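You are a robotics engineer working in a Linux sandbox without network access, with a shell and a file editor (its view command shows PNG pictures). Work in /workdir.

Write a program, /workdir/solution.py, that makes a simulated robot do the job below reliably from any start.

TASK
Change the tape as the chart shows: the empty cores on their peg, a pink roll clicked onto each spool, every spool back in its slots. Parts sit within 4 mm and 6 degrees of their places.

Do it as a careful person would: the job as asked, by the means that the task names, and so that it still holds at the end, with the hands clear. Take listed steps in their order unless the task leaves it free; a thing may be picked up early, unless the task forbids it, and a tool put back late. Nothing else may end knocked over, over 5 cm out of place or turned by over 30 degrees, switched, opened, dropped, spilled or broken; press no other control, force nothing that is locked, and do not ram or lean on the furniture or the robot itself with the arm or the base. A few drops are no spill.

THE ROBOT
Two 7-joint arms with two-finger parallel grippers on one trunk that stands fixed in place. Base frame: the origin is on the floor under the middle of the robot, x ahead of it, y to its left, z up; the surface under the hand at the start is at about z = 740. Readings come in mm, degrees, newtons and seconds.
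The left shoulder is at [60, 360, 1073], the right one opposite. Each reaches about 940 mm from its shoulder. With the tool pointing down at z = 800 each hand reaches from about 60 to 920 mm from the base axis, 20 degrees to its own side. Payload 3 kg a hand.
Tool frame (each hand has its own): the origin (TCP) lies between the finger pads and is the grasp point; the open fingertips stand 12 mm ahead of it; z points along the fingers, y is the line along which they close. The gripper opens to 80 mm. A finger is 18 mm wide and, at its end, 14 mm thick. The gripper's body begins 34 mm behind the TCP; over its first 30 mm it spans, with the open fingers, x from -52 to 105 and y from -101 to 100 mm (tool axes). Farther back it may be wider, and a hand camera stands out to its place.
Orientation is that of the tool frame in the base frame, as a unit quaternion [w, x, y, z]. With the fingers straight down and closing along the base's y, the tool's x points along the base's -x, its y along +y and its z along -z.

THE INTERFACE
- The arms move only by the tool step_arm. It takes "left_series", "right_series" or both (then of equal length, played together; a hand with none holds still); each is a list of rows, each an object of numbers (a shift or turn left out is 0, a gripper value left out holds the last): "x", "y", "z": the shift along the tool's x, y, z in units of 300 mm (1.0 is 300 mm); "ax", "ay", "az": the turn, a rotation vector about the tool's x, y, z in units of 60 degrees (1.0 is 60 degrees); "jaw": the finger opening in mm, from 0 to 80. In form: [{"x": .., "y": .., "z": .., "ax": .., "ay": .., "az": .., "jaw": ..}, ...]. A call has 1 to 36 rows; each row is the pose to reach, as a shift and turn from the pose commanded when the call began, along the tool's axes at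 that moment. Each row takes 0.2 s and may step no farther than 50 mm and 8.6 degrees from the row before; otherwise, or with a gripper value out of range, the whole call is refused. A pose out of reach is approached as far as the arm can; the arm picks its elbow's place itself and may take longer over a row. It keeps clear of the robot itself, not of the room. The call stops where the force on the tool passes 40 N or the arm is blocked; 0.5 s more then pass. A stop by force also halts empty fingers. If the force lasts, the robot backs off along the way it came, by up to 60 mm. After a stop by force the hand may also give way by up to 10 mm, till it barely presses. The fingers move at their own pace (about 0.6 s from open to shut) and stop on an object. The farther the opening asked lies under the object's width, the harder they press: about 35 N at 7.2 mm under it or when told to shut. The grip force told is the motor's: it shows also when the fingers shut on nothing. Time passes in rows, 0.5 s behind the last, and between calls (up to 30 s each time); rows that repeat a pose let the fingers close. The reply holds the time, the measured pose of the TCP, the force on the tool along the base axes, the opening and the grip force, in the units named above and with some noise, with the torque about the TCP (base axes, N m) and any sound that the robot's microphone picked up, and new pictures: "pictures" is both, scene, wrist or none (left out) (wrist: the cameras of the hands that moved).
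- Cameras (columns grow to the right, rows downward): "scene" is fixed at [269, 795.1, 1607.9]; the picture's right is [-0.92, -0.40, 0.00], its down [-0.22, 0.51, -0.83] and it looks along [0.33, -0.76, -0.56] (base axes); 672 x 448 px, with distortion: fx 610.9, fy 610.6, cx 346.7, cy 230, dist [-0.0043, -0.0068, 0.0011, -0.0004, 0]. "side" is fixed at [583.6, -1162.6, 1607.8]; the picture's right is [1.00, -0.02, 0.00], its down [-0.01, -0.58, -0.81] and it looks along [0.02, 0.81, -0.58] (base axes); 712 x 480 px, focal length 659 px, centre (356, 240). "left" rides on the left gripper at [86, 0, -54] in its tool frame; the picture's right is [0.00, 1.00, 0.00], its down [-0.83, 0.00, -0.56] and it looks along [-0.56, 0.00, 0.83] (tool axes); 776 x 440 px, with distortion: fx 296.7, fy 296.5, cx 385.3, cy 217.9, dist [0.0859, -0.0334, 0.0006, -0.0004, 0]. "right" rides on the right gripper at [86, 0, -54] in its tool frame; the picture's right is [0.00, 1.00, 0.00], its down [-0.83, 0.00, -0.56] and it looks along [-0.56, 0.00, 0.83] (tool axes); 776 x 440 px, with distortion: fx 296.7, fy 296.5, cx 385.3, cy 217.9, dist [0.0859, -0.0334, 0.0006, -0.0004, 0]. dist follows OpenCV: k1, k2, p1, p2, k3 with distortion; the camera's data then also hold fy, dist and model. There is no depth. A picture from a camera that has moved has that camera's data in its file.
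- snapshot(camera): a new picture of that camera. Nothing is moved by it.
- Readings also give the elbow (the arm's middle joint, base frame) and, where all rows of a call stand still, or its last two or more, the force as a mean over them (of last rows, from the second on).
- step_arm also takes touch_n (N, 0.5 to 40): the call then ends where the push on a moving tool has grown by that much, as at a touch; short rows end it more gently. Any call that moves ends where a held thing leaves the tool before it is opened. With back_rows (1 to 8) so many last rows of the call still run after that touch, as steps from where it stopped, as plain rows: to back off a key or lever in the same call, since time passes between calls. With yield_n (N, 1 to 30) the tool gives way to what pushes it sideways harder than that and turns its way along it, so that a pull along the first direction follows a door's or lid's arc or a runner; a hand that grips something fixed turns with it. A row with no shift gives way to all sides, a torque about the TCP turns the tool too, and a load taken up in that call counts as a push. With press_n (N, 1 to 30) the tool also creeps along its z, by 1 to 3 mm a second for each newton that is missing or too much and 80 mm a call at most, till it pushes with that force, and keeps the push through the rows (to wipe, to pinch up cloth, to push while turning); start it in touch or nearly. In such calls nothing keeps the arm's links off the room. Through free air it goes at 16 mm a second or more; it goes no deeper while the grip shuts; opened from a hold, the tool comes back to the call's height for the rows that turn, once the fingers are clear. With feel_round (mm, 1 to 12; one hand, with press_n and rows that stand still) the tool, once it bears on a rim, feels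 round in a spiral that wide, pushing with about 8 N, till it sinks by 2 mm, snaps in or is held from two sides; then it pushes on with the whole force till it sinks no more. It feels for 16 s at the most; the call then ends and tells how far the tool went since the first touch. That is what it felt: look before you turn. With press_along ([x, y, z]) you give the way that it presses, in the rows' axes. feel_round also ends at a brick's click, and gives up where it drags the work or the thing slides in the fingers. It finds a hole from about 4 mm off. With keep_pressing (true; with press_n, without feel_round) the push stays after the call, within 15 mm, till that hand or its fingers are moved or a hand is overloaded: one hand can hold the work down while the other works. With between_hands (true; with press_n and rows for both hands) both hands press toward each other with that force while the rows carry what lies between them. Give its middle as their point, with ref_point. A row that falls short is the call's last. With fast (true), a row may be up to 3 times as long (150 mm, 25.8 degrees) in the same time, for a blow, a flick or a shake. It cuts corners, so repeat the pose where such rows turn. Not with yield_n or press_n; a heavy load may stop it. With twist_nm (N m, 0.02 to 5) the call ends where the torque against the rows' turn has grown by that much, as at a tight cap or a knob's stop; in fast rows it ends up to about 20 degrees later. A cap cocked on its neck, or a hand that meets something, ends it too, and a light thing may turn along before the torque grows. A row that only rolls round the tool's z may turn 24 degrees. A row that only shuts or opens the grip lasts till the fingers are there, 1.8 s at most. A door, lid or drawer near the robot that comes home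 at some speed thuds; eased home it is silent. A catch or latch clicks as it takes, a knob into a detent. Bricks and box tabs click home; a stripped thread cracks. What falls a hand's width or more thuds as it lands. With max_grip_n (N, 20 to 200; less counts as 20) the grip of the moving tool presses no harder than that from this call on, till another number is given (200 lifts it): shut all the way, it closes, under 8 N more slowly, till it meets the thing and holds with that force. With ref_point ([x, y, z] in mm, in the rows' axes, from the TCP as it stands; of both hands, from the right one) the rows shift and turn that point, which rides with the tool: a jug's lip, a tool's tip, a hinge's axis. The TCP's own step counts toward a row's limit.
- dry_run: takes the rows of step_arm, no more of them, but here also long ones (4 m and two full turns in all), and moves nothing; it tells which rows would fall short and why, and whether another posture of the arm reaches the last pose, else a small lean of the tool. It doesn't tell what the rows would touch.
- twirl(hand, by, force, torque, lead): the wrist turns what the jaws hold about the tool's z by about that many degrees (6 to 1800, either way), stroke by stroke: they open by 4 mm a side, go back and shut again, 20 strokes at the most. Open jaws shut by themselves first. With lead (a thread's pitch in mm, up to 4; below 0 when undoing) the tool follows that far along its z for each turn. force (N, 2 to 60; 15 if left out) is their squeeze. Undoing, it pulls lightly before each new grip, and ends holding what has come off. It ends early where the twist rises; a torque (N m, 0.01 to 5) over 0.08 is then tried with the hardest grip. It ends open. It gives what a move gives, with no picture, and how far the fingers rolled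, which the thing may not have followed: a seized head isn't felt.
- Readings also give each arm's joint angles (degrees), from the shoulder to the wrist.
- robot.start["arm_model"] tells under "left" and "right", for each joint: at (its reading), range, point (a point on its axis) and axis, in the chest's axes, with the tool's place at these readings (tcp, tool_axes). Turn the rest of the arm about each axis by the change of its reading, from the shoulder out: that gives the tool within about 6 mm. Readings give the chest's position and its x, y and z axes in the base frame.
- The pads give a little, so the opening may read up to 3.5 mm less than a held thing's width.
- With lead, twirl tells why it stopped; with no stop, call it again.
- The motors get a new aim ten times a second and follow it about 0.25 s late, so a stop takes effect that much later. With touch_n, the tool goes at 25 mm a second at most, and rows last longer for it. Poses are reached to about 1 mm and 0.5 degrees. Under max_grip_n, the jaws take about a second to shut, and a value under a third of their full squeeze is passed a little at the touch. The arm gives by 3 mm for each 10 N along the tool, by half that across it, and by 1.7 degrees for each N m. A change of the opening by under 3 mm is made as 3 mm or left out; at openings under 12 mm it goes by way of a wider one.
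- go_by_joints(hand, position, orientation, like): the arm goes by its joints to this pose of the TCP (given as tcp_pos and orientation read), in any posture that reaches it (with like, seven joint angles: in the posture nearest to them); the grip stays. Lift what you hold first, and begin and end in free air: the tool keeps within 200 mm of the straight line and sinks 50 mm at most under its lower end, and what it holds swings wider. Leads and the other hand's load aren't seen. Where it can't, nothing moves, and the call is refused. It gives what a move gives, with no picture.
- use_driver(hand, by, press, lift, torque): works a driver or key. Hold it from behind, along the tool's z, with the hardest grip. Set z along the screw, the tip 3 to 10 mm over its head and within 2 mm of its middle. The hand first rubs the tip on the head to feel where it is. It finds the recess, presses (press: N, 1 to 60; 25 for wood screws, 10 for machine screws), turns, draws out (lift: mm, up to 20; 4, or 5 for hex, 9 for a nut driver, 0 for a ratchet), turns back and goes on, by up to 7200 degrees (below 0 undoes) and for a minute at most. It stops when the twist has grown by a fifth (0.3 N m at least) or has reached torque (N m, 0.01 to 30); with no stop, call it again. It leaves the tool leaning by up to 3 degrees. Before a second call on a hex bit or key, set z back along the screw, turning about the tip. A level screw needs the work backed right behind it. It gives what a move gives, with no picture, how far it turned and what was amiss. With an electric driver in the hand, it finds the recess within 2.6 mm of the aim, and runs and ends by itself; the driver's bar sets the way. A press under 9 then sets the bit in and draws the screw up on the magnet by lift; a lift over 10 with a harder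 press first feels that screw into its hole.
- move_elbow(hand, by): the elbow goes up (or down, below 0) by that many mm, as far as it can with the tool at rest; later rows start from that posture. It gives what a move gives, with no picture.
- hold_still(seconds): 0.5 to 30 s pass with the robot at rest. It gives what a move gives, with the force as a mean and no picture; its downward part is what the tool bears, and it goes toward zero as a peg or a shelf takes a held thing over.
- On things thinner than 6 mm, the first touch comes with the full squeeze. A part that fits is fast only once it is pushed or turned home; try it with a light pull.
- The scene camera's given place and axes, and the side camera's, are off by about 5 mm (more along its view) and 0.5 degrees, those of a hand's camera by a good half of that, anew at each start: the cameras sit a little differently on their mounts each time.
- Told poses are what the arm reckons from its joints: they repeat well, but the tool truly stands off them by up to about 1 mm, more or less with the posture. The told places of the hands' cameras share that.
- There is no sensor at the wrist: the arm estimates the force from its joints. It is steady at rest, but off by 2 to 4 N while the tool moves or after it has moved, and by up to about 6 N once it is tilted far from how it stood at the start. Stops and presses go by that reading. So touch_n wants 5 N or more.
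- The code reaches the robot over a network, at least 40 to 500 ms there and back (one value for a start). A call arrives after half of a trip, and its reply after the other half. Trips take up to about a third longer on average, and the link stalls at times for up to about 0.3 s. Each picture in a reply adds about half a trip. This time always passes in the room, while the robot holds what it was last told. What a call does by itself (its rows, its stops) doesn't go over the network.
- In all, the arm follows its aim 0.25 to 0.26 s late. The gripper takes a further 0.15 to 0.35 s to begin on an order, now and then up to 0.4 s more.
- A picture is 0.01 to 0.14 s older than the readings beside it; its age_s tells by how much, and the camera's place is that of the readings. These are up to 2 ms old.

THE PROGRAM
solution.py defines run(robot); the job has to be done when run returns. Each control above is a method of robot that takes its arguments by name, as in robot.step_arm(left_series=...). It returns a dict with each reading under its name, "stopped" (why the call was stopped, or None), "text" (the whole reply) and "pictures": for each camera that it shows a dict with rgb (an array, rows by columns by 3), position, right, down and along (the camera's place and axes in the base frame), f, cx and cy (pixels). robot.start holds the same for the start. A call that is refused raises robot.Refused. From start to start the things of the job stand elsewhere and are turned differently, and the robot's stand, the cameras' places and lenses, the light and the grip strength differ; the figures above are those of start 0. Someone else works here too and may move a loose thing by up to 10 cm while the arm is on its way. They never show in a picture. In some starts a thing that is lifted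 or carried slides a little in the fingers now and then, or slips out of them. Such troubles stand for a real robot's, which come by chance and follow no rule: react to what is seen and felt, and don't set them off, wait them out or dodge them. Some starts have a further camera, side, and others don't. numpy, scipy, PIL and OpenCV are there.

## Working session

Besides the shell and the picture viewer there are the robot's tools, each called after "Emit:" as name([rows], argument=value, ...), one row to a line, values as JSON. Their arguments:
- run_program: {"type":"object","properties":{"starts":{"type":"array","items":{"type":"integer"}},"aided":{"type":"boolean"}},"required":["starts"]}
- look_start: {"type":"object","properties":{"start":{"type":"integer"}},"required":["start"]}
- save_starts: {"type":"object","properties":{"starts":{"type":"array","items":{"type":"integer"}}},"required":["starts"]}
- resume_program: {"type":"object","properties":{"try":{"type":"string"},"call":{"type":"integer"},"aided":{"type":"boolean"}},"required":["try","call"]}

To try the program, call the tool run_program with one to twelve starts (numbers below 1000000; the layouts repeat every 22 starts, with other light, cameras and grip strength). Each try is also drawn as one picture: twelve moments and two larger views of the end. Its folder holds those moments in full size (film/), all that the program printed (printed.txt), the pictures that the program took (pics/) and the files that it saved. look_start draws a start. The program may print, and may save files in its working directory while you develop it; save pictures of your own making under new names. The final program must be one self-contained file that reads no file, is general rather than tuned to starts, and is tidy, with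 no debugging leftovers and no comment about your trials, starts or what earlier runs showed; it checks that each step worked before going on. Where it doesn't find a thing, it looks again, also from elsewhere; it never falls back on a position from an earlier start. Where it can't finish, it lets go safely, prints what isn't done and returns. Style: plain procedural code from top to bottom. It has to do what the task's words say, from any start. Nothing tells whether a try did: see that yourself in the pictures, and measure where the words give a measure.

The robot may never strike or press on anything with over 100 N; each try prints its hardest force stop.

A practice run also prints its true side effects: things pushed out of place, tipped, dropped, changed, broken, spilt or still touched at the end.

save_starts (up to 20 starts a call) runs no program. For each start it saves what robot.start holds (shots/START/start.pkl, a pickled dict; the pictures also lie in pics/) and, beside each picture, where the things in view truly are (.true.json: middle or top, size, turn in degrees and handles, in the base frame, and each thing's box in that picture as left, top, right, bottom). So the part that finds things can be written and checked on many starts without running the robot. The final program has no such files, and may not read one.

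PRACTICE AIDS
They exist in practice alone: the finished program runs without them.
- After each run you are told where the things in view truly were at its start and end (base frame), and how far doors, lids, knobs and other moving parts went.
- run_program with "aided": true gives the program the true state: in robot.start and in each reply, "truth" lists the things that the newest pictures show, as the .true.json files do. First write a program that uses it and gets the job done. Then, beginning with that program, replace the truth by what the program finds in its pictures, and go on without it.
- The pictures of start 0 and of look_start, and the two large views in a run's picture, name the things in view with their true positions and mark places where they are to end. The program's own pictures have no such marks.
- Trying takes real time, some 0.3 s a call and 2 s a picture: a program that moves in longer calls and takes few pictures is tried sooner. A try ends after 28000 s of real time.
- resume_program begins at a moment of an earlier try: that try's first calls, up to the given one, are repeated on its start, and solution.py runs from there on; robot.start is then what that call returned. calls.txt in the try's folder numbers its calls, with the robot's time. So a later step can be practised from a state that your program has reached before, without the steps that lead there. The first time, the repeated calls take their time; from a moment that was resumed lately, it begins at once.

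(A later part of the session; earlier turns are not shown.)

View /tmp/m.png

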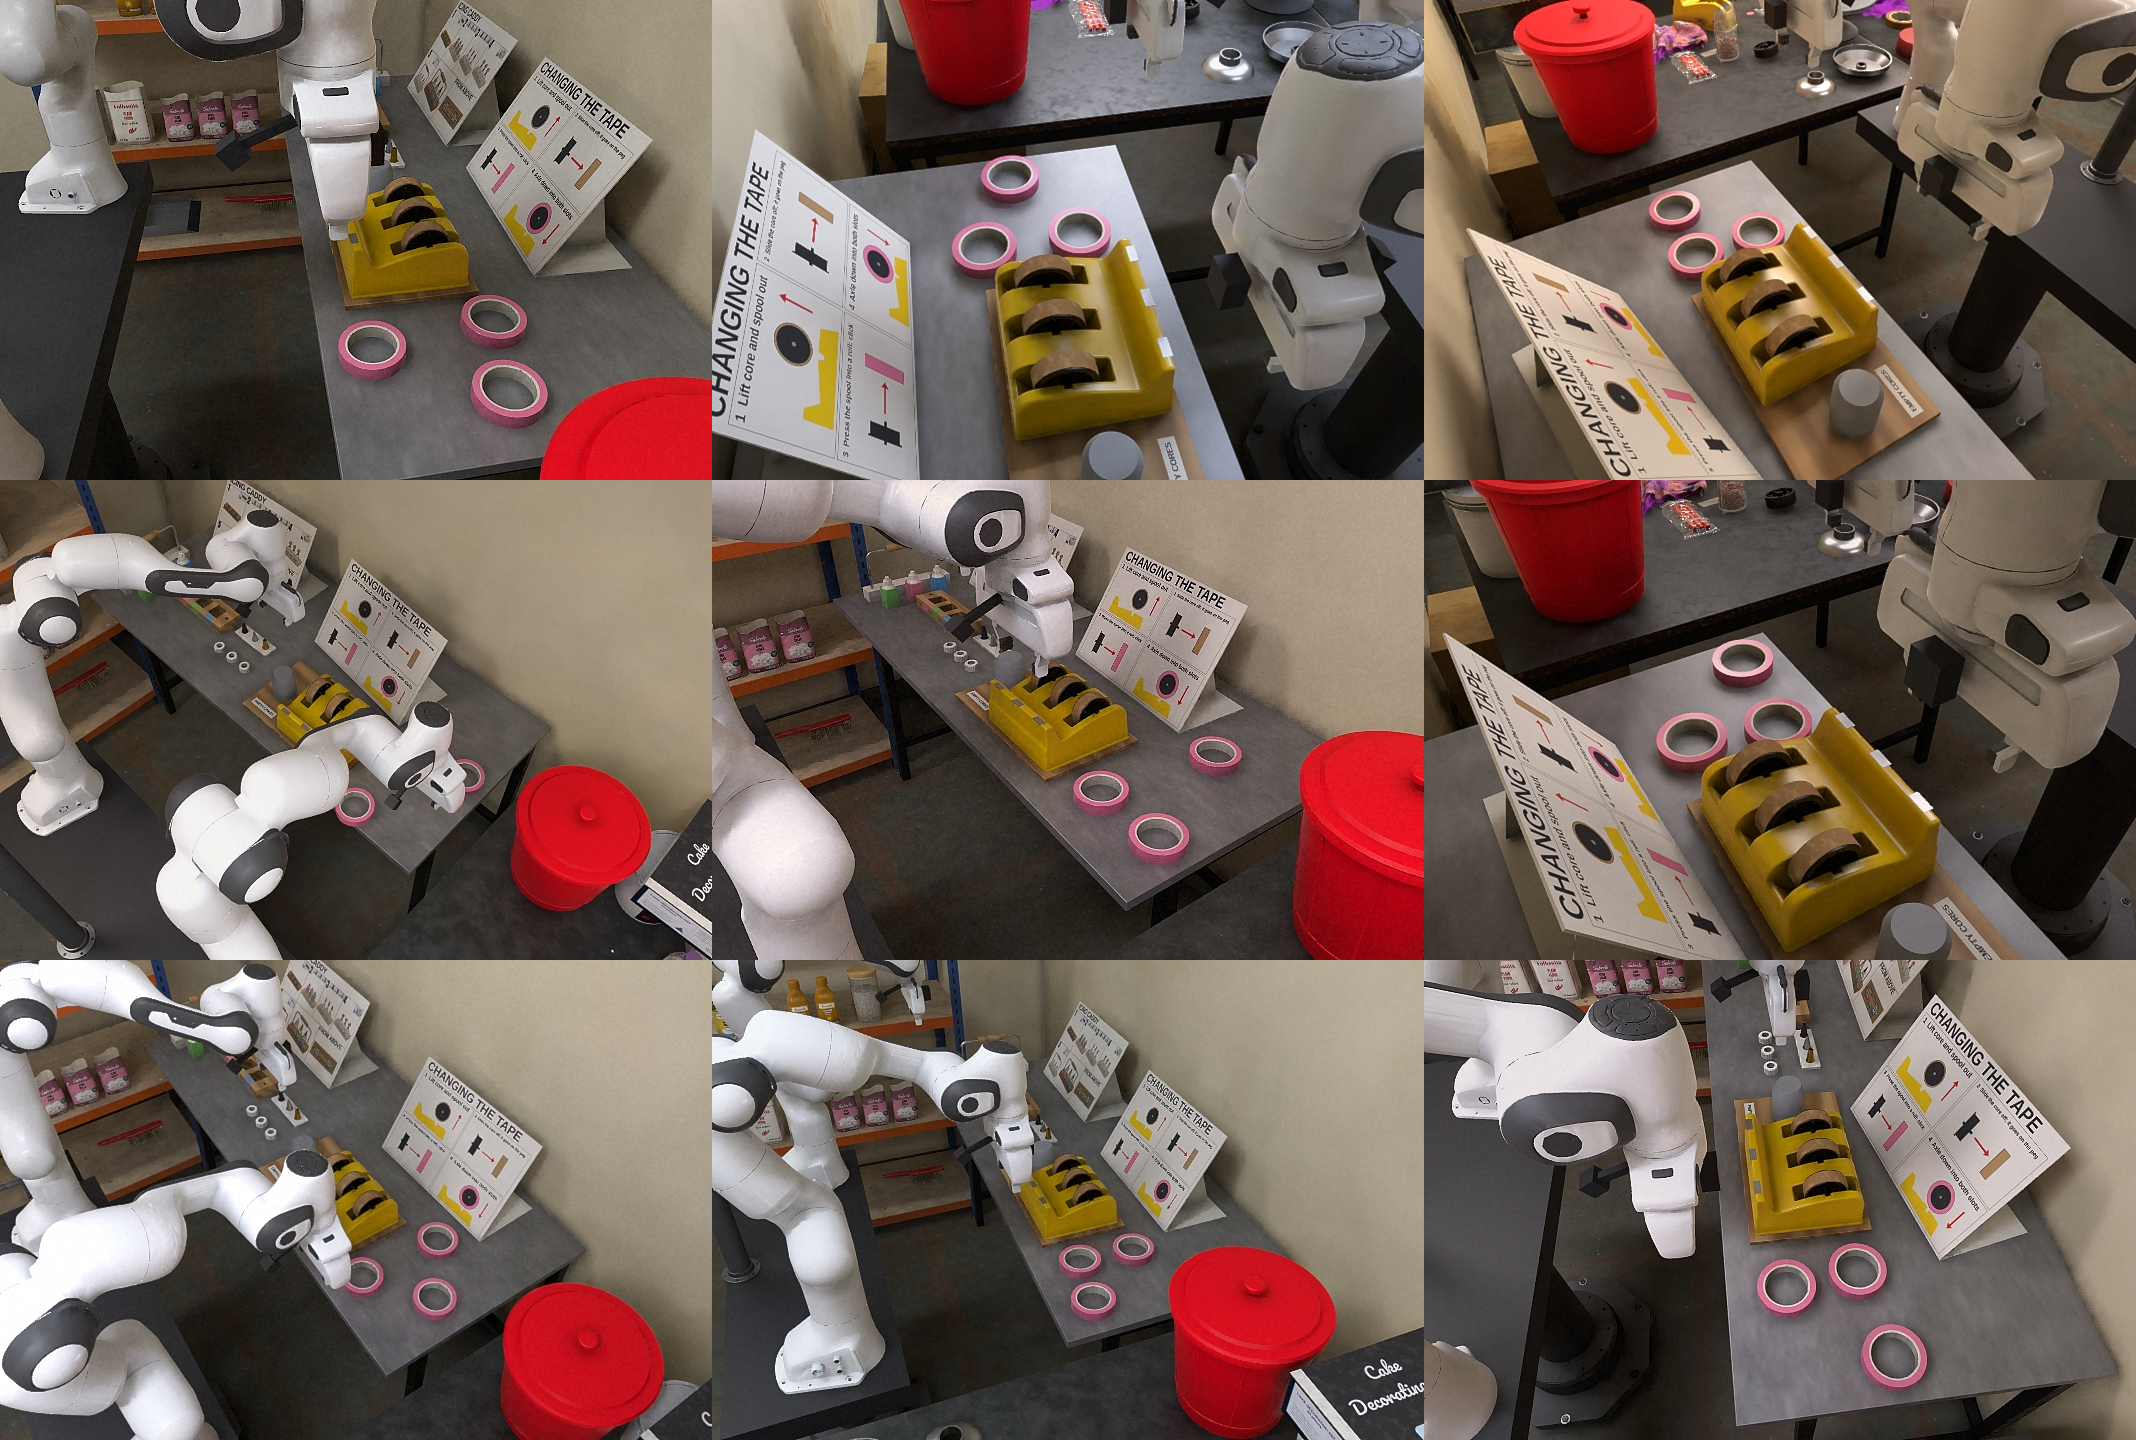

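```bash
cd /workdir; python3 -c "
from PIL import Image
import pickle
def L(s,c): return Image.fromarray(pickle.load(open(f'/workdir/shots/{s}/start.pkl','rb'))['pictures'][c]['rgb'])
W=Image.new('RGB',(1800,1400))
W.paste(L(2,'side').crop((0,120,220,480)).rotate(-90,expand=True).resize((900,550),Image.LANCZOS),(0,0))
W.paste(L(8,'side').crop((260,220,530,480)).resize((810,780),Image.LANCZOS),(900,0))
W.paste(L(2,'side').crop((260,220,490,480)).resize((690,780),Image.LANCZOS),(0,560))
W.paste(L(20,'side').crop((300,130,480,290)).resize((720,640),Image.LANCZOS),(900,780))
W.save('/tmp/m.png')
"; grep -h -A0 "" shots/4/pics/000_side.true.json | python3 -c "
import json,sys
for t in json.load(sys.stdin)['things']: print(t)"; python3 -c "import cv2,scipy,numpy;print(cv2.__version__,scipy.__version__,numpy.__version__)"; python3 -c "import matplotlib; print(matplotlib.__version__)"
```

```text
{'name': 'tape spool', 'centre': [708.0, 78.0, 825.0], 'size': [80.0, 80.0, 43.0], 'yaw': 155.0, 'tilt': 90, 'foot_top_z': [785.0, 865.0], 'box': [306, 198, 331, 223]}
{'name': 'empty core', 'centre': [708.0, 78.0, 824.0], 'size': [83.0, 83.0, 24.0], 'yaw': 108.0, 'tilt': 90, 'foot_top_z': [783.0, 866.0], 'box': [306, 198, 333, 225]}
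{'name': 'tape spool', 'centre': [708.0, 0.0, 825.0], 'size': [80.0, 80.0, 43.0], 'yaw': 155.0, 'tilt': 90, 'foot_top_z': [785.0, 865.0], 'box': [325, 213, 351, 239]}
{'name': 'empty core', 'centre': [708.0, 0.0, 824.0], 'size': [83.0, 83.0, 24.0], 'yaw': 108.0, 'tilt': 90, 'foot_top_z': [783.0, 866.0], 'box': [325, 213, 352, 240]}
{'name': 'tape spool', 'centre': [708.0, -78.0, 825.0], 'size': [80.0, 80.0, 43.0], 'yaw': 156.0, 'tilt': 90, 'foot_top_z': [785.0, 865.0]}
{'name': 'empty core', 'centre': [708.0, -78.0, 824.0], 'size': [83.0, 83.0, 24.0], 'yaw': 108.0, 'tilt': 90, 'foot_top_z': [783.0, 866.0]}
{'name': 'pink tape roll', 'centre': [541.0, -226.0, 752.0], 'size': [104.0, 104.0, 24.0], 'yaw': -70.0, 'tilt': 0, 'foot_top_z': [740.0, 764.0], 'box': [335, 308, 375, 347]}
{'name': 'pink tape roll', 'centre': [725.0, -224.0, 752.0], 'size': [104.0, 104.0, 24.0], 'yaw': -73.0, 'tilt': 0, 'foot_top_z': [740.0, 764.0]}
{'name': 'pink tape roll', 'centre': [817.0, -378.0, 752.0], 'size': [104.0, 104.0, 24.0], 'yaw': 50.0, 'tilt': 0, 'foot_top_z': [740.0, 764.0], 'box': [456, 279, 485, 316]}
{'name': 'bucket lid', 'centre': [753.0, -706.0, 1038.0], 'size': [286.0, 286.0, 43.0], 'yaw': 0.0, 'tilt': 0, 'foot_top_z': [1016.0, 1059.0], 'handles': [[753.0, -706.0, 1054.0]], 'box': [516, 285, 652, 404]}
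{'name': 'wide tape dispenser', 'centre': [676.0, 61.0, 797.0], 'size': [387.0, 236.0, 113.0], 'yaw': -90.0, 'tilt': 0, 'foot_top_z': [740.0, 853.0], 'box': [242, 181, 370, 290]}
{'name': 'red bucket', 'centre': [753.0, -706.0, 888.0], 'size': [268.0, 261.0, 255.0], 'yaw': 0.0, 'tilt': 0, 'foot_top_z': [760.0, 1015.0], 'box': [511, 338, 626, 431]}
{'name': 'coupler ring', 'centre': [656.0, 360.0, 748.0], 'size': [34.0, 34.0, 17.0], 'yaw': -90.0, 'tilt': 0, 'foot_top_z': [740.0, 757.0], 'box': [239, 182, 251, 193]}
{'name': 'gold icing tip', 'centre': [756.0, 375.0, 767.0], 'size': [22.0, 22.0, 34.0], 'yaw': -90.0, 'tilt': 0, 'foot_top_z': [750.0, 784.0], 'box': [262, 159, 269, 170]}
{'name': 'tape chart', 'centre': [951.0, 65.0, 873.0], 'size': [420.0, 193.0, 265.0], 'yaw': -98.0, 'tilt': 0, 'foot_top_z': [740.0, 1005.0], 'box': [315, 78, 448, 246]}
{'name': 'coupler ring', 'centre': [656.0, 420.0, 748.0], 'size': [34.0, 34.0, 17.0], 'yaw': -90.0, 'tilt': 0, 'foot_top_z': [740.0, 757.0], 'box': [226, 172, 238, 183]}
4.12.0 1.16.1 2.3.5Traceback (most recent call last):
  File "<string>", line 1, in <module>
    import matplotlib; print(matplotlib.__version__)
    ^^^^^^^^^^^^^^^^^
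ModuleNotFoundError: No module named 'matplotlib'
```

View /tmp/m.png

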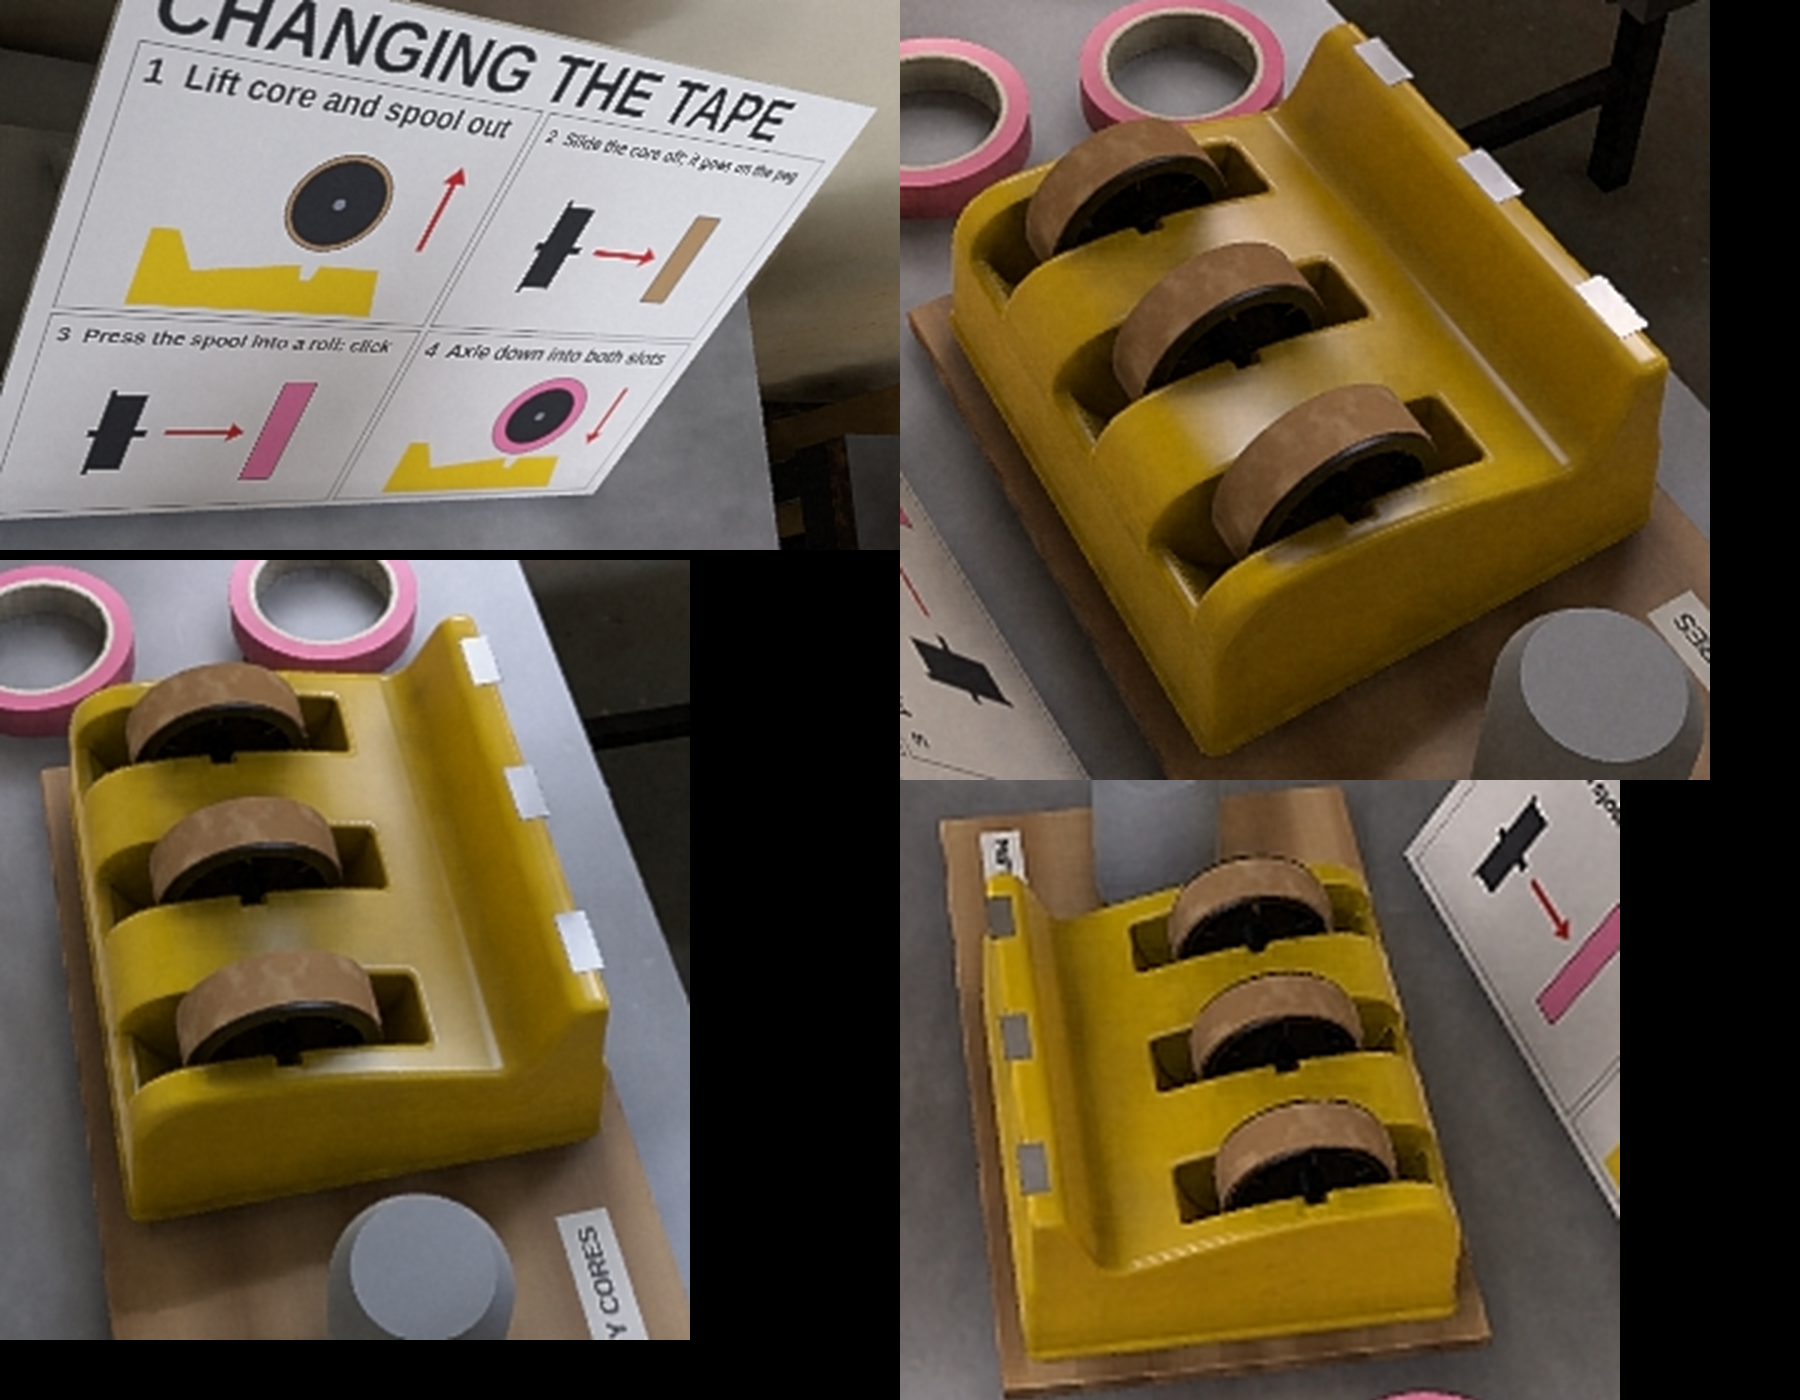

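```bash
mkdir -p /workdir/dev && cd /workdir/dev && cat > base.py <<'EOF'
import numpy as np, cv2, pickle, json
from scipy.spatial.transform import Rotation as Rot, Slerp
np.set_printoptions(precision=2, suppress=True, linewidth=160)
S = {}
DOWN = np.array([[-1.,0,0],[0,1,0],[0,0,-1]])
def V(*a): return np.array(a, float)
def unit(v): return np.asarray(v,float)/np.linalg.norm(v)
def turn(axis, deg): return Rot.from_rotvec(unit(axis)*np.radians(deg)).as_matrix()
def frame(z, y):
    z=unit(z); y=unit(np.asarray(y,float)-z*np.dot(y,z)); return np.column_stack([np.cross(y,z),y,z])
def note(r):
    for k,v in r.items():
        if k!='pictures': S[k]=v
    return r
def pose(h):
    w,x,y,z=S[h+'_orientation']
    return np.array(S[h+'_tcp_pos'],float), Rot.from_quat([x,y,z,w]).as_matrix()
def rows_to(h,p,R,n,jaw=None):
    p0,R0=pose(h)
    d=R0.T@(np.asarray(p,float)-p0); rv=np.degrees(Rot.from_matrix(R0.T@R).as_rotvec())
    out=[]
    for i in range(1,n+1):
        s=i/n
        row=dict(zip(('x','y','z','ax','ay','az'),map(float,list(d*s/300)+list(rv*s/60))))
        if jaw is not None: row['jaw']=float(jaw)
        out.append(row)
    return out
def nrows(h,p,R,step,deg=8.0):
    p0,R0=pose(h)
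    return max(1,int(np.ceil(np.linalg.norm(p-p0)/step)),int(np.ceil(np.degrees(Rot.from_matrix(R0.T@R).magnitude())/deg)))
def move(h,p,R=None,jaw=None,step=40,show=True,**kw):
    p=np.asarray(p,float)
    if R is None: R=pose(h)[1]
    while True:
        n=nrows(h,p,R,step)
        rows=rows_to(h,p,R,n,jaw)
        r=note(S['robot'].step_arm(**{h+'_series':rows[:36]},**kw))
        if n<=36 or r['stopped']: break
    p1,R1=pose(h)
    if show: print('move',h,p,'err',p1-p,'%.1f'%np.degrees(Rot.from_matrix(R1.T@R).magnitude()),'F',S[h+'_wrist_force'],'w',S[h+'_gripper_width'],S[h+'_gripper_force'],'q',S[h+'_joint angles'],'stop',r['stopped'],extra(r))
    return r
def extra(r):
    return [l for l in r['text'].split('\n') if l and not l.startswith(('t:','left_','right_','chest'))]
def grip(h,w,**kw):
    r=note(S['robot'].step_arm(**{h+'_series':[{'jaw':float(w)}]},**kw))
    print('grip',h,w,'->',S[h+'_gripper_width'],S[h+'_gripper_force'],'F',S[h+'_wrist_force'],r['stopped'],extra(r))
    return r
def snap(c,name=None):
    r=note(S['robot'].snapshot(camera=c))
    p=r['pictures'][c]
    if name:
        pickle.dump(dict(pic=p,S={k:v for k,v in S.items() if k!='robot'}),open(name+'.pkl','wb'))
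    if 'truth' in r and name:
        for t in r['truth']:
            if any(k in t['name'] for k in ('spool','core','roll')): print('   ',t['name'],t['centre'],t['yaw'],t['tilt'])
    return p
CAM_P=V(86,0,-54); CAM_R=np.column_stack([V(0,1,0),unit(V(-.8277,0,-.5612)),unit(V(-.5612,0,.8277))])
def cam_pose(c,target,right):
    z=unit(np.asarray(target,float)-c); x=unit(np.asarray(right,float)-z*np.dot(right,z)); C=np.column_stack([x,np.cross(z,x),z])
    R=C@CAM_R.T
    R=Rot.from_matrix(R).as_matrix()
    return c-R@CAM_P,R
def begin(robot):
    S['robot']=robot; note(robot.start)
EOF
cat > e1.py <<'EOF'
def run(robot):
    begin(robot)
    move('right',V(560,-400,1050),DOWN)
    move('left',V(708,78,1000),DOWN); snap('left','a0')
    move('left',V(708,78,900),DOWN); snap('left','a1')
    move('left',V(708,39,900),DOWN); snap('left','a2')
    move('left',V(708,120,900),DOWN); snap('left','a3')
    move('left',V(708,78,1000),DOWN)
    p,R=cam_pose(V(700,78,1010),V(708,78,825),V(0,1,0)); move('left',p,R); snap('left','a4')
    move('left',V(708,78,1000),DOWN)
    move('left',V(708,220,920),DOWN); snap('left','a5')
    move('left',V(708,78,1000),DOWN)
    move('left',V(708,78,858),DOWN,jaw=50); snap('left','a6')
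    grip('left',0,max_grip_n=25); snap('left','a7')
    move('left',V(708,78,1000),DOWN,step=15); snap('left','a8')
    move('left',V(600,0,1000),DOWN)
    p,R=cam_pose(V(600,-170,985),V(600,0,967),V(-1,0,0)); print(p,R)
    print(robot.dry_run(right_series=rows_to('right',p,R,10))['text'])
    move('right',p,R); snap('right','b0'); snap('side','b1'); snap('scene','b2')
    move('left',V(600,0,1000),turn(V(0,0,1),45)@DOWN); snap('right','b3')
    move('left',V(600,0,1000),turn(V(0,0,1),-45)@DOWN); snap('right','b4')
EOF
cat base.py e1.py > ../solution.py
```

```text
(no output)
```

Emit:
run_program(starts=[0], aided=true)

```text
start 0: the program ran to its end; ended at 36 s after 32 calls; force stops 1, the hardest at 40 N; side effects: td hub0 is still touched; picture: runs/003_start0/film.png
truly, at the start (base frame, mm): tape spool middle [708.0, 78.0, 825.0], turned 155.0 degrees; empty core middle [708.0, 78.0, 824.0], turned 108.0 degrees; tape spool middle [708.0, 0.0, 825.0], turned 155.0 degrees; empty core middle [708.0, 0.0, 824.0], turned 108.0 degrees; tape spool middle [708.0, -78.0, 825.0], turned 156.0 degrees; empty core middle [708.0, -78.0, 824.0], turned 108.0 degrees; pink tape roll middle [607.0, -237.0, 752.0], turned -7.0 degrees; pink tape roll middle [764.0, -230.0, 752.0], turned 43.0 degrees; pink tape roll middle [589.0, -372.0, 752.0], turned 175.0 degrees; wide tape dispenser middle [676.0, 61.0, 797.0], turned -90.0 degrees; coupler ring middle [656.0, 360.0, 748.0], turned -90.0 degrees; bucket lid middle [753.0, -706.0, 1038.0], turned 0.0 degrees; coupler ring middle [656.0, 420.0, 748.0], turned -90.0 degrees
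truly, at the end (base frame, mm): tape spool middle [604.0, 2.0, 967.0], turned 116.0 degrees; empty core middle [604.0, 2.0, 966.0], turned 113.0 degrees; tape spool middle [708.0, 0.0, 825.0], turned -180.0 degrees; empty core middle [708.0, 0.0, 824.0], turned 180.0 degrees; tape spool middle [708.0, -78.0, 825.0], turned -180.0 degrees; empty core middle [708.0, -78.0, 824.0], turned 180.0 degrees; pink tape roll middle [607.0, -237.0, 752.0], turned -7.0 degrees; pink tape roll middle [764.0, -230.0, 752.0], turned 43.0 degrees; pink tape roll middle [589.0, -372.0, 752.0], turned 175.0 degrees; wide tape dispenser middle [676.0, 61.0, 797.0], turned -90.0 degrees; tape chart middle [979.0, -27.0, 873.0], turned -92.0 degrees; coupler ring middle [656.0, 360.0, 748.0], turned -90.0 degrees
5.0 0
    tape spool [604.0, 9.0, 962.0] -81.0 88
    empty core [604.0, 9.0, 961.0] -84.0 88
    tape spool [708.0, 0.0, 825.0] -180.0 90
    empty core [708.0, 0.0, 824.0] 180.0 90
    tape spool [708.0, -78.0, 825.0] -180.0 90
    empty core [708.0, -78.0, 824.0] 180.0 90
    pink tape roll [607.0, -237.0, 752.0] -7.0 0
    pink tape roll [764.0, -230.0, 752.0] 43.0 0
    pink tape roll [589.0, -372.0, 752.0] 175.0 0
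    tape spool [604.0, 9.0, 962.0] -81.0 88
    empty core [604.0, 9.0, 962.0] -83.0 88
    tape spool [708.0, 0.0, 825.0] -180.0 90
    empty core [708.0, 0.0, 824.0] 180.0 90
    tape spool [708.0, -78.0, 825.0] -180.0 90
    empty core [708.0, -78.0, 824.0] 180.0 90
    pink tape roll [607.0, -237.0, 752.0] -7.0 0
    pink tape roll [764.0, -230.0, 752.0] 43.0 0
    pink tape roll [589.0, -372.0, 752.0] 175.0 0
move left [ 600.    0. 1000.] err [-4.3 -9.7  3.1] 2.0 F [-3.6, 5.5, 2.5] w 25.7 21.3 q [35.1, 21.7, -0.1, 98.9, -1.9, 60.2, 80.4] stop None ["left joints allow a turn about the tool's z of: [320.0, -40.0]"]
    tape spool [597.0, -8.0, 969.0] 94.0 92
    empty core [597.0, -8.0, 968.0] 93.0 92
    tape spool [708.0, 0.0, 825.0] -180.0 90
    empty core [708.0, 0.0, 824.0] 180.0 90
    tape spool [708.0, -78.0, 825.0] -180.0 90
    empty core [708.0, -78.0, 824.0] 180.0 90
    pink tape roll [607.0, -237.0, 752.0] -7.0 0
    pink tape roll [764.0, -230.0, 752.0] 43.0 0
    pink tape roll [589.0, -372.0, 752.0] 175.0 0
move left [ 600.    0. 1000.] err [3.  0.9 1.1] 70.7 F [-0.4, -1.1, 1.8] w 25.7 21.3 q [31.4, 21.9, 2.5, 99.0, -1.6, 60.0, 60.2] stop stopped in row 5 (right hand): the force on the tool passed its limit at 40 N (the readings are from after the stop) (hand on the other arm); the commanded pose is now the measured one ["left joints allow a turn about the tool's z of: [300.0, -60.0]", 'stops so far: 1, the hardest at 40 N', 'stopped in row 5 (right hand): the force on the tool passed its limit at 40 N (the readings are from after the stop) (hand on the other arm); the commanded pose is now the measured one']
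    tape spool [604.0, 2.0, 967.0] 115.0 92
    empty core [604.0, 2.0, 966.0] 113.0 92
    tape spool [708.0, 0.0, 825.0] -180.0 90
    empty core [708.0, 0.0, 824.0] 180.0 90
    tape spool [708.0, -78.0, 825.0] -180.0 90
    empty core [708.0, -78.0, 824.0] 180.0 90
    pink tape roll [607.0, -237.0, 752.0] -7.0 0
    pink tape roll [764.0, -230.0, 752.0] 43.0 0
    pink tape roll [589.0, -372.0, 752.0] 175.0 0
```

```bash
cd /workdir/runs/003_start0; ls . pics; grep -v "^    " printed.txt; cat calls.txt | head -40
cat > /workdir/dev/mont.py <<'EOF'
import sys,pickle,glob,os
from PIL import Image, ImageDraw
import numpy as np
def load(f):
    if f.endswith('.pkl'): return Image.fromarray(pickle.load(open(f,'rb'))['pic']['rgb'])
    return Image.open(f).convert('RGB')
def mont(files,cols=2,gamma=1.0,scale=1.0,out='/tmp/m.png',crop=None):
    ims=[load(f) for f in files]
    if crop: ims=[i.crop(crop) for i in ims]
    ims=[i.resize((int(i.width*scale),int(i.height*scale)),Image.BICUBIC) for i in ims]
    w=max(i.width for i in ims);h=max(i.height for i in ims)
    W=Image.new('RGB',(w*cols,h*((len(ims)+cols-1)//cols)))
    for k,(i,f) in enumerate(zip(ims,files)):
        i=Image.fromarray((255*(np.array(i)/255)**gamma).astype('uint8'))
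        ImageDraw.Draw(i).text((3,3),f[-28:],fill=(0,255,0))
        W.paste(i,(w*(k%cols),h*(k//cols)))
    W.save(out)
if __name__=='__main__':
    import argparse
    a=argparse.ArgumentParser();a.add_argument('f',nargs='+');a.add_argument('-c',type=int,default=2);a.add_argument('-g',type=float,default=1);a.add_argument('-s',type=float,default=1);a.add_argument('-o',default='/tmp/m.png');a.add_argument('-b',default=None)
    a=a.parse_args();mont(a.f,a.c,a.g,a.s,a.o,tuple(map(int,a.b.split(','))) if a.b else None)
EOF
python3 /workdir/dev/mont.py a0.pkl a1.pkl a2.pkl a3.pkl a4.pkl a5.pkl a7.pkl b0.pkl -g 0.7
```

```text
.:
a0.pkl
a1.pkl
a2.pkl
a3.pkl
a4.pkl
a5.pkl
a6.pkl
a7.pkl
a8.pkl
b0.pkl
b1.pkl
b2.pkl
b3.pkl
b4.pkl
calls.txt
film
film.png
pics
printed.txt
solution.py

pics:
000_left.json
000_left.png
000_right.json
000_right.png
000_scene.json
000_scene.png
000_side.json
000_side.png
003_left.json
003_left.png
005_left.json
005_left.png
008_left.json
008_left.png
010_left.json
010_left.png
014_left.json
014_left.png
017_left.json
017_left.png
021_left.json
021_left.png
024_left.json
024_left.png
026_left.json
026_left.png
031_right.json
031_right.png
032_side.json
032_side.png
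033_scene.json
033_scene.png
035_right.json
035_right.png
037_right.json
037_right.png
move right [ 560. -400. 1050.] err [-0.4 -0.3  0.7] 0.2 F [-0.6, -0.3, -0.3] w 80.0 0.1 q [-0.7, -6.5, -3.9, 129.3, -0.4, 57.2, -4.4] stop None ["right joints allow a turn about the tool's z of: [120.0, -200.0]"]
move left [ 708.   78. 1000.] err [ 0.6  0.2 -0.6] 0.1 F [0.7, 0.1, 1.0] w 80.0 0.0 q [21.7, 32.1, 2.3, 83.4, -1.3, 64.7, 24.2] stop None ["left joints allow a turn about the tool's z of: [250.0, -100.0]"]
move left [708.  78. 900.] err [-0.3 -0.9  1.8] 0.1 F [0.3, 0.1, 1.8] w 80.0 0.0 q [21.8, 38.3, 2.2, 88.1, -1.7, 53.5, 24.5] stop None ["left joints allow a turn about the tool's z of: [260.0, -110.0]"]
move left [708.  39. 900.] err [-0.2  0.8 -1.3] 0.0 F [0.7, -0.5, 0.8] w 80.0 0.1 q [24.4, 41.6, 2.5, 82.9, -2.0, 55.5, 27.4] stop None ["left joints allow a turn about the tool's z of: [260.0, -100.0]"]
move left [708. 120. 900.] err [0.1 0.  0.5] 0.2 F [-0.2, -0.8, 0.4] w 80.0 0.0 q [18.8, 35.6, 1.8, 93.0, -1.2, 51.4, 20.9] stop None ["left joints allow a turn about the tool's z of: [250.0, -120.0]"]
move left [ 708.   78. 1000.] err [ 1.  -0.3 -1.1] 0.0 F [0.3, -0.7, -0.2] w 80.0 0.0 q [21.5, 32.1, 2.6, 83.4, -1.5, 64.5, 24.4] stop None ["left joints allow a turn about the tool's z of: [250.0, -100.0]"]
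move left [744.85  78.   918.9 ] err [-13.45   0.1   29.5 ] 11.5 F [1.2, 0.9, 0.9] w 80.0 0.1 q [19.1, 63.9, 4.6, 33.5, 3.4, 101.5, 21.9] stop None ['left hand out of reach, approached as far as the arm can: row 3 (row 3: the arm is stretched; short by 10.0 mm and 3.0 degrees)', "left joints allow a turn about the tool's z of: [230.0, -100.0]"]
move left [ 708.   78. 1000.] err [ 0.4 -0.4 -1.6] 0.4 F [1.1, -1.4, -0.1] w 80.0 0.2 q [21.8, 32.1, 2.2, 83.5, -1.5, 64.7, 24.5] stop None ["left joints allow a turn about the tool's z of: [250.0, -100.0]"]
move left [708. 220. 920.] err [ 0.  -0.8  0.8] 0.0 F [0.3, -0.7, 0.7] w 80.0 0.0 q [12.3, 29.2, 0.0, 100.3, 0.1, 50.4, 12.2] stop None ["left joints allow a turn about the tool's z of: [250.0, -130.0]"]
move left [ 708.   78. 1000.] err [ 0.   1.4 -0.6] 0.2 F [-0.1, -0.3, -0.2] w 80.0 0.0 q [21.4, 31.7, 2.5, 83.9, -1.6, 64.5, 24.4] stop None ["left joints allow a turn about the tool's z of: [250.0, -100.0]"]
move left [708.  78. 858.] err [-0.6 -1.2  1. ] 0.4 F [-0.1, -0.4, 1.5] w 50.1 0.1 q [21.5, 42.1, 2.5, 88.4, -1.7, 49.5, 24.5] stop None ["left joints allow a turn about the tool's z of: [260.0, -120.0]"]
grip left 0 -> 25.7 20.9 F [0.1, -0.4, 1.4] None ["left joints allow a turn about the tool's z of: [260.0, -120.0]"]
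move left [ 708.   78. 1000.] err [-0.1 -0.3  0.1] 0.3 F [0.1, 0.0, -0.7] w 25.7 21.6 q [21.4, 31.9, 2.8, 83.5, -1.5, 64.8, 24.4] stop None ["left joints allow a turn about the tool's z of: [250.0, -100.0]"]
move left [ 600.    0. 1000.] err [0.1 1.  0.1] 0.4 F [0.3, -1.4, 1.2] w 25.7 21.1 q [28.6, 21.1, 5.7, 100.6, -2.6, 58.4, 35.0] stop None ["left joints allow a turn about the tool's z of: [270.0, -90.0]"]
[ 600.    -73.26 1015.86] [[-0.   -1.    0.  ]
 [-0.65  0.    0.76]
 [-0.76  0.   -0.65]]
every row is in reach
move right [ 600.    -73.26 1015.86] err [  4.3  -11.94   4.14] 2.4 F [-1.0, -25.0, 3.9] w 80.0 0.0 q [14.8, 10.7, 1.8, 120.1, 67.3, 54.4, -117.9] stop None ["right joints allow a turn about the tool's z of: [230.0, -90.0]"]
move left [ 600.    0. 1000.] err [-4.3 -9.7  3.1] 2.0 F [-3.6, 5.5, 2.5] w 25.7 21.3 q [35.1, 21.7, -0.1, 98.9, -1.9, 60.2, 80.4] stop None ["left joints allow a turn about the tool's z of: [320.0, -40.0]"]
move left [ 600.    0. 1000.] err [3.  0.9 1.1] 70.7 F [-0.4, -1.1, 1.8] w 25.7 21.3 q [31.4, 21.9, 2.5, 99.0, -1.6, 60.0, 60.2] stop stopped in row 5 (right hand): the force on the tool passed its limit at 40 N (the readings are from after the stop) (hand on the other arm); the commanded pose is now the measured one ["left joints allow a turn about the tool's z of: [300.0, -60.0]", 'stops so far: 1, the hardest at 40 N', 'stopped in row 5 (right hand): the force on the tool passed its limit at 40 N (the readings are from after the stop) (hand on the other arm); the commanded pose is now the measured one']
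1 1.3 s step_arm
2 3.2 s step_arm
3 3.4 s snapshot
4 4.9 s step_arm
5 5.1 s snapshot
6 6.9 s step_arm
7 7.1 s snapshot
8 8.5 s step_arm
9 8.7 s snapshot
10 10.9 s step_arm
11 12.4 s step_arm
12 12.6 s snapshot
13 14.2 s step_arm
14 15.9 s step_arm
15 16.1 s snapshot
16 17.9 s step_arm
17 19.5 s step_arm
18 19.7 s snapshot
19 22.2 s step_arm
20 22.4 s snapshot
21 25.2 s step_arm
22 25.5 s snapshot
23 27.1 s step_arm
24 27.3 s dry_run
25 30.6 s step_arm
26 30.8 s snapshot
27 31.1 s snapshot
28 31.4 s snapshot
29 33.4 s step_arm
30 33.6 s snapshot
31 35.2 s step_arm
32 35.5 s snapshot
```

View /tmp/m.png

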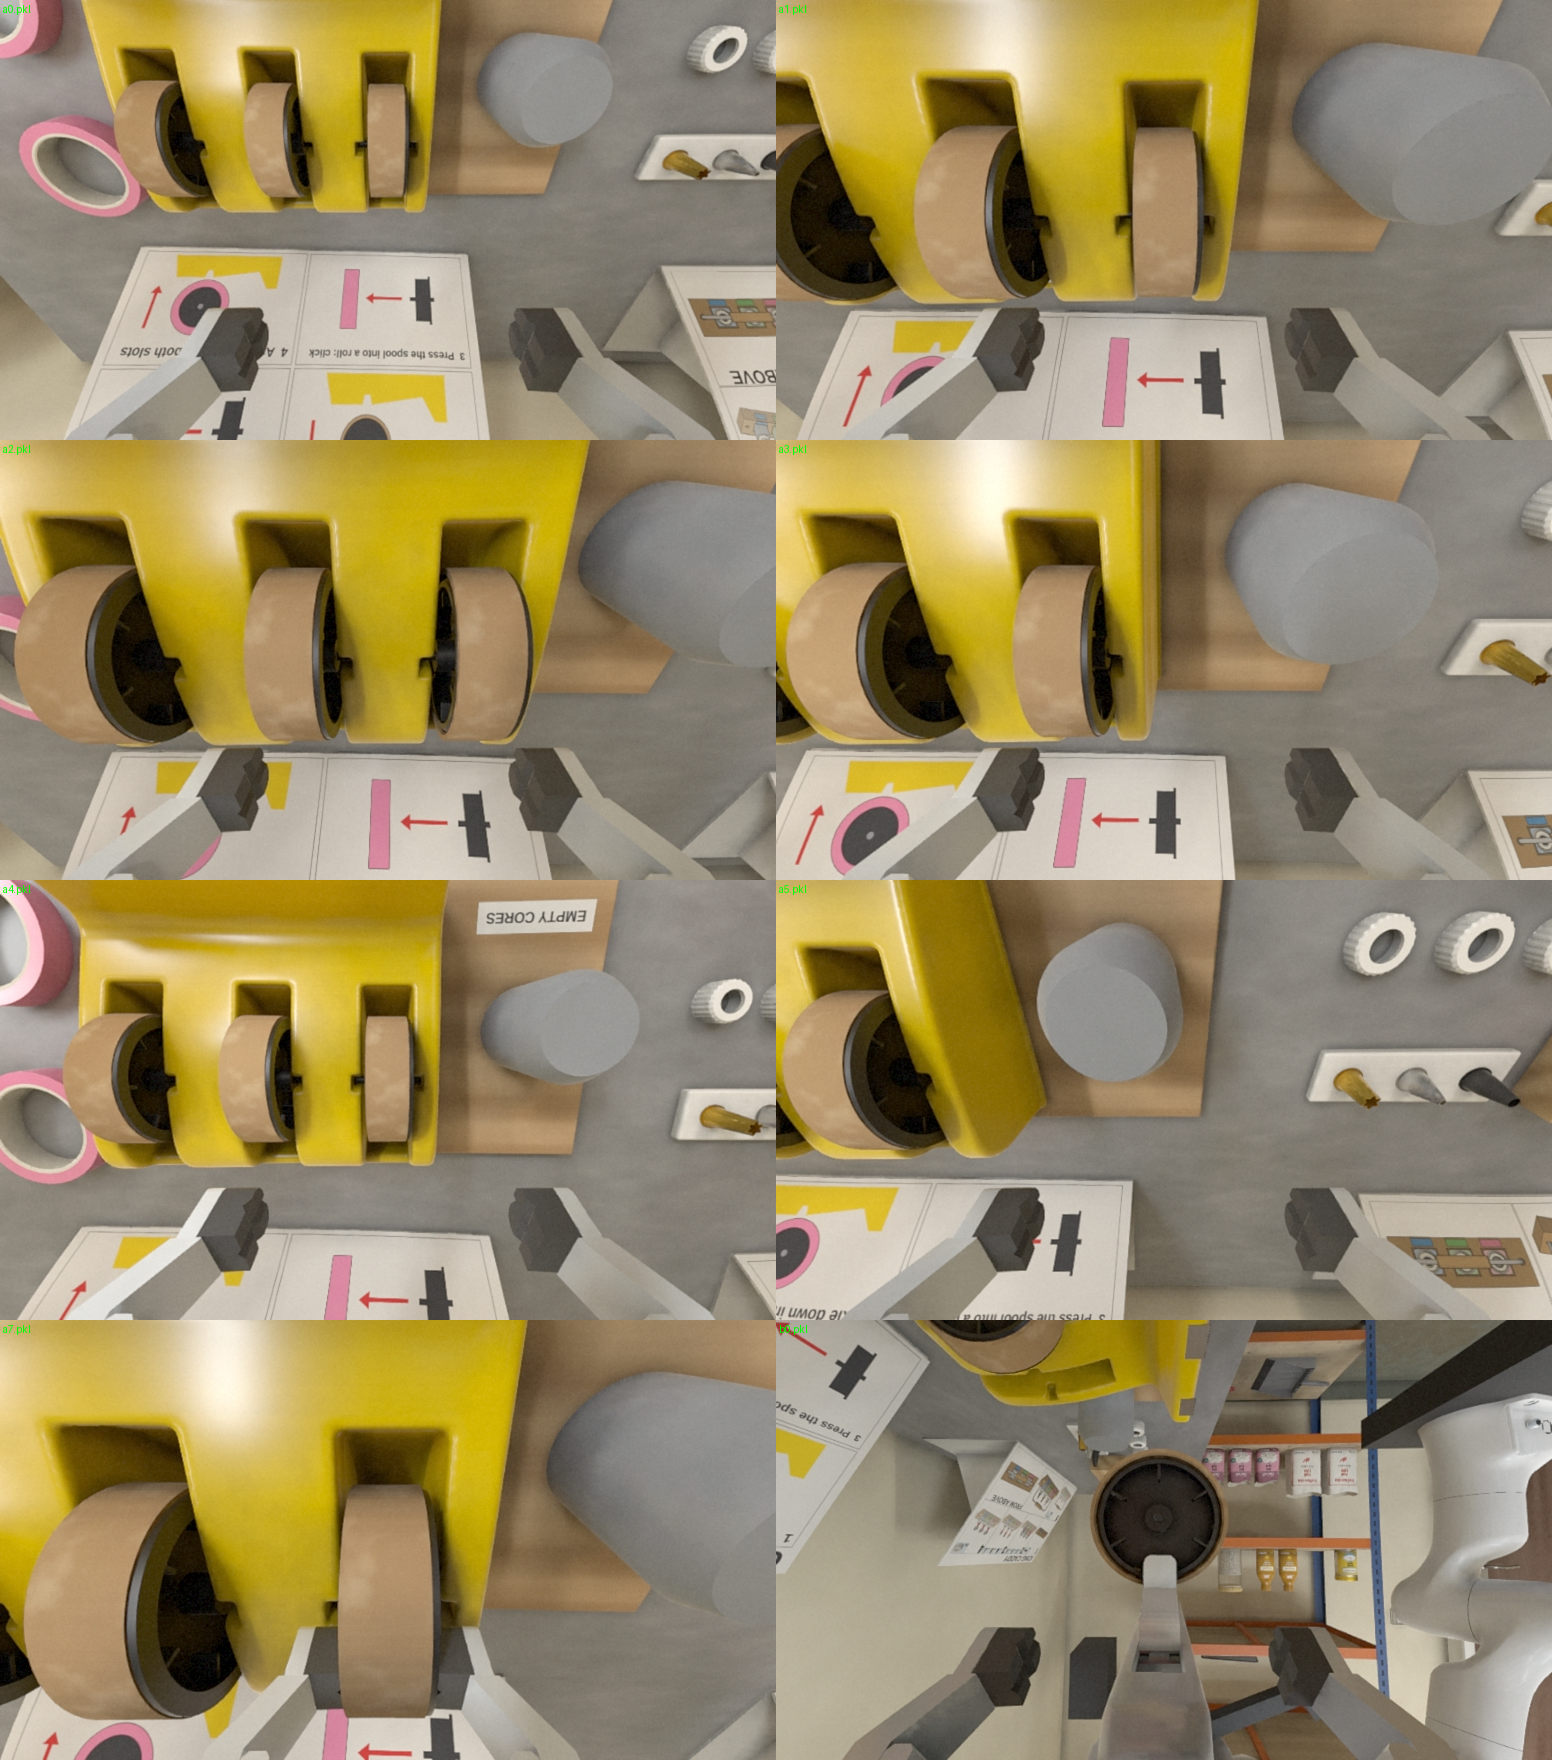

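```bash
cd /workdir/runs/003_start0; python3 -c "
import sys; sys.path.insert(0,'/workdir/dev')
from mont import *
W=Image.new('RGB',(1800,1500))
def G(f,b,s,g=0.5):
    i=load(f).crop(b); i=i.resize((int(i.width*s),int(i.height*s)),Image.BICUBIC)
    return Image.fromarray((255*(np.array(i)/255)**g).astype('uint8'))
W.paste(G('b0.pkl',(300,115,470,285),4),(0,0))
W.paste(G('a2.pkl',(400,110,560,320),3.3),(690,0))
W.paste(G('a7.pkl',(100,150,260,410),2.8),(1230,0))
W.paste(G('b3.pkl',(280,80,500,300),3.2),(0,720))
W.paste(G('b4.pkl',(280,80,500,300),3.2),(710,720))
W.paste(G('a4.pkl',(340,90,450,290),3.5),(1420,740))
W.save('/tmp/m.png')
"; python3 /workdir/dev/mont.py b1.pkl b2.pkl -s 1.3 -o /tmp/m2.png
```

```text
(no output)
```

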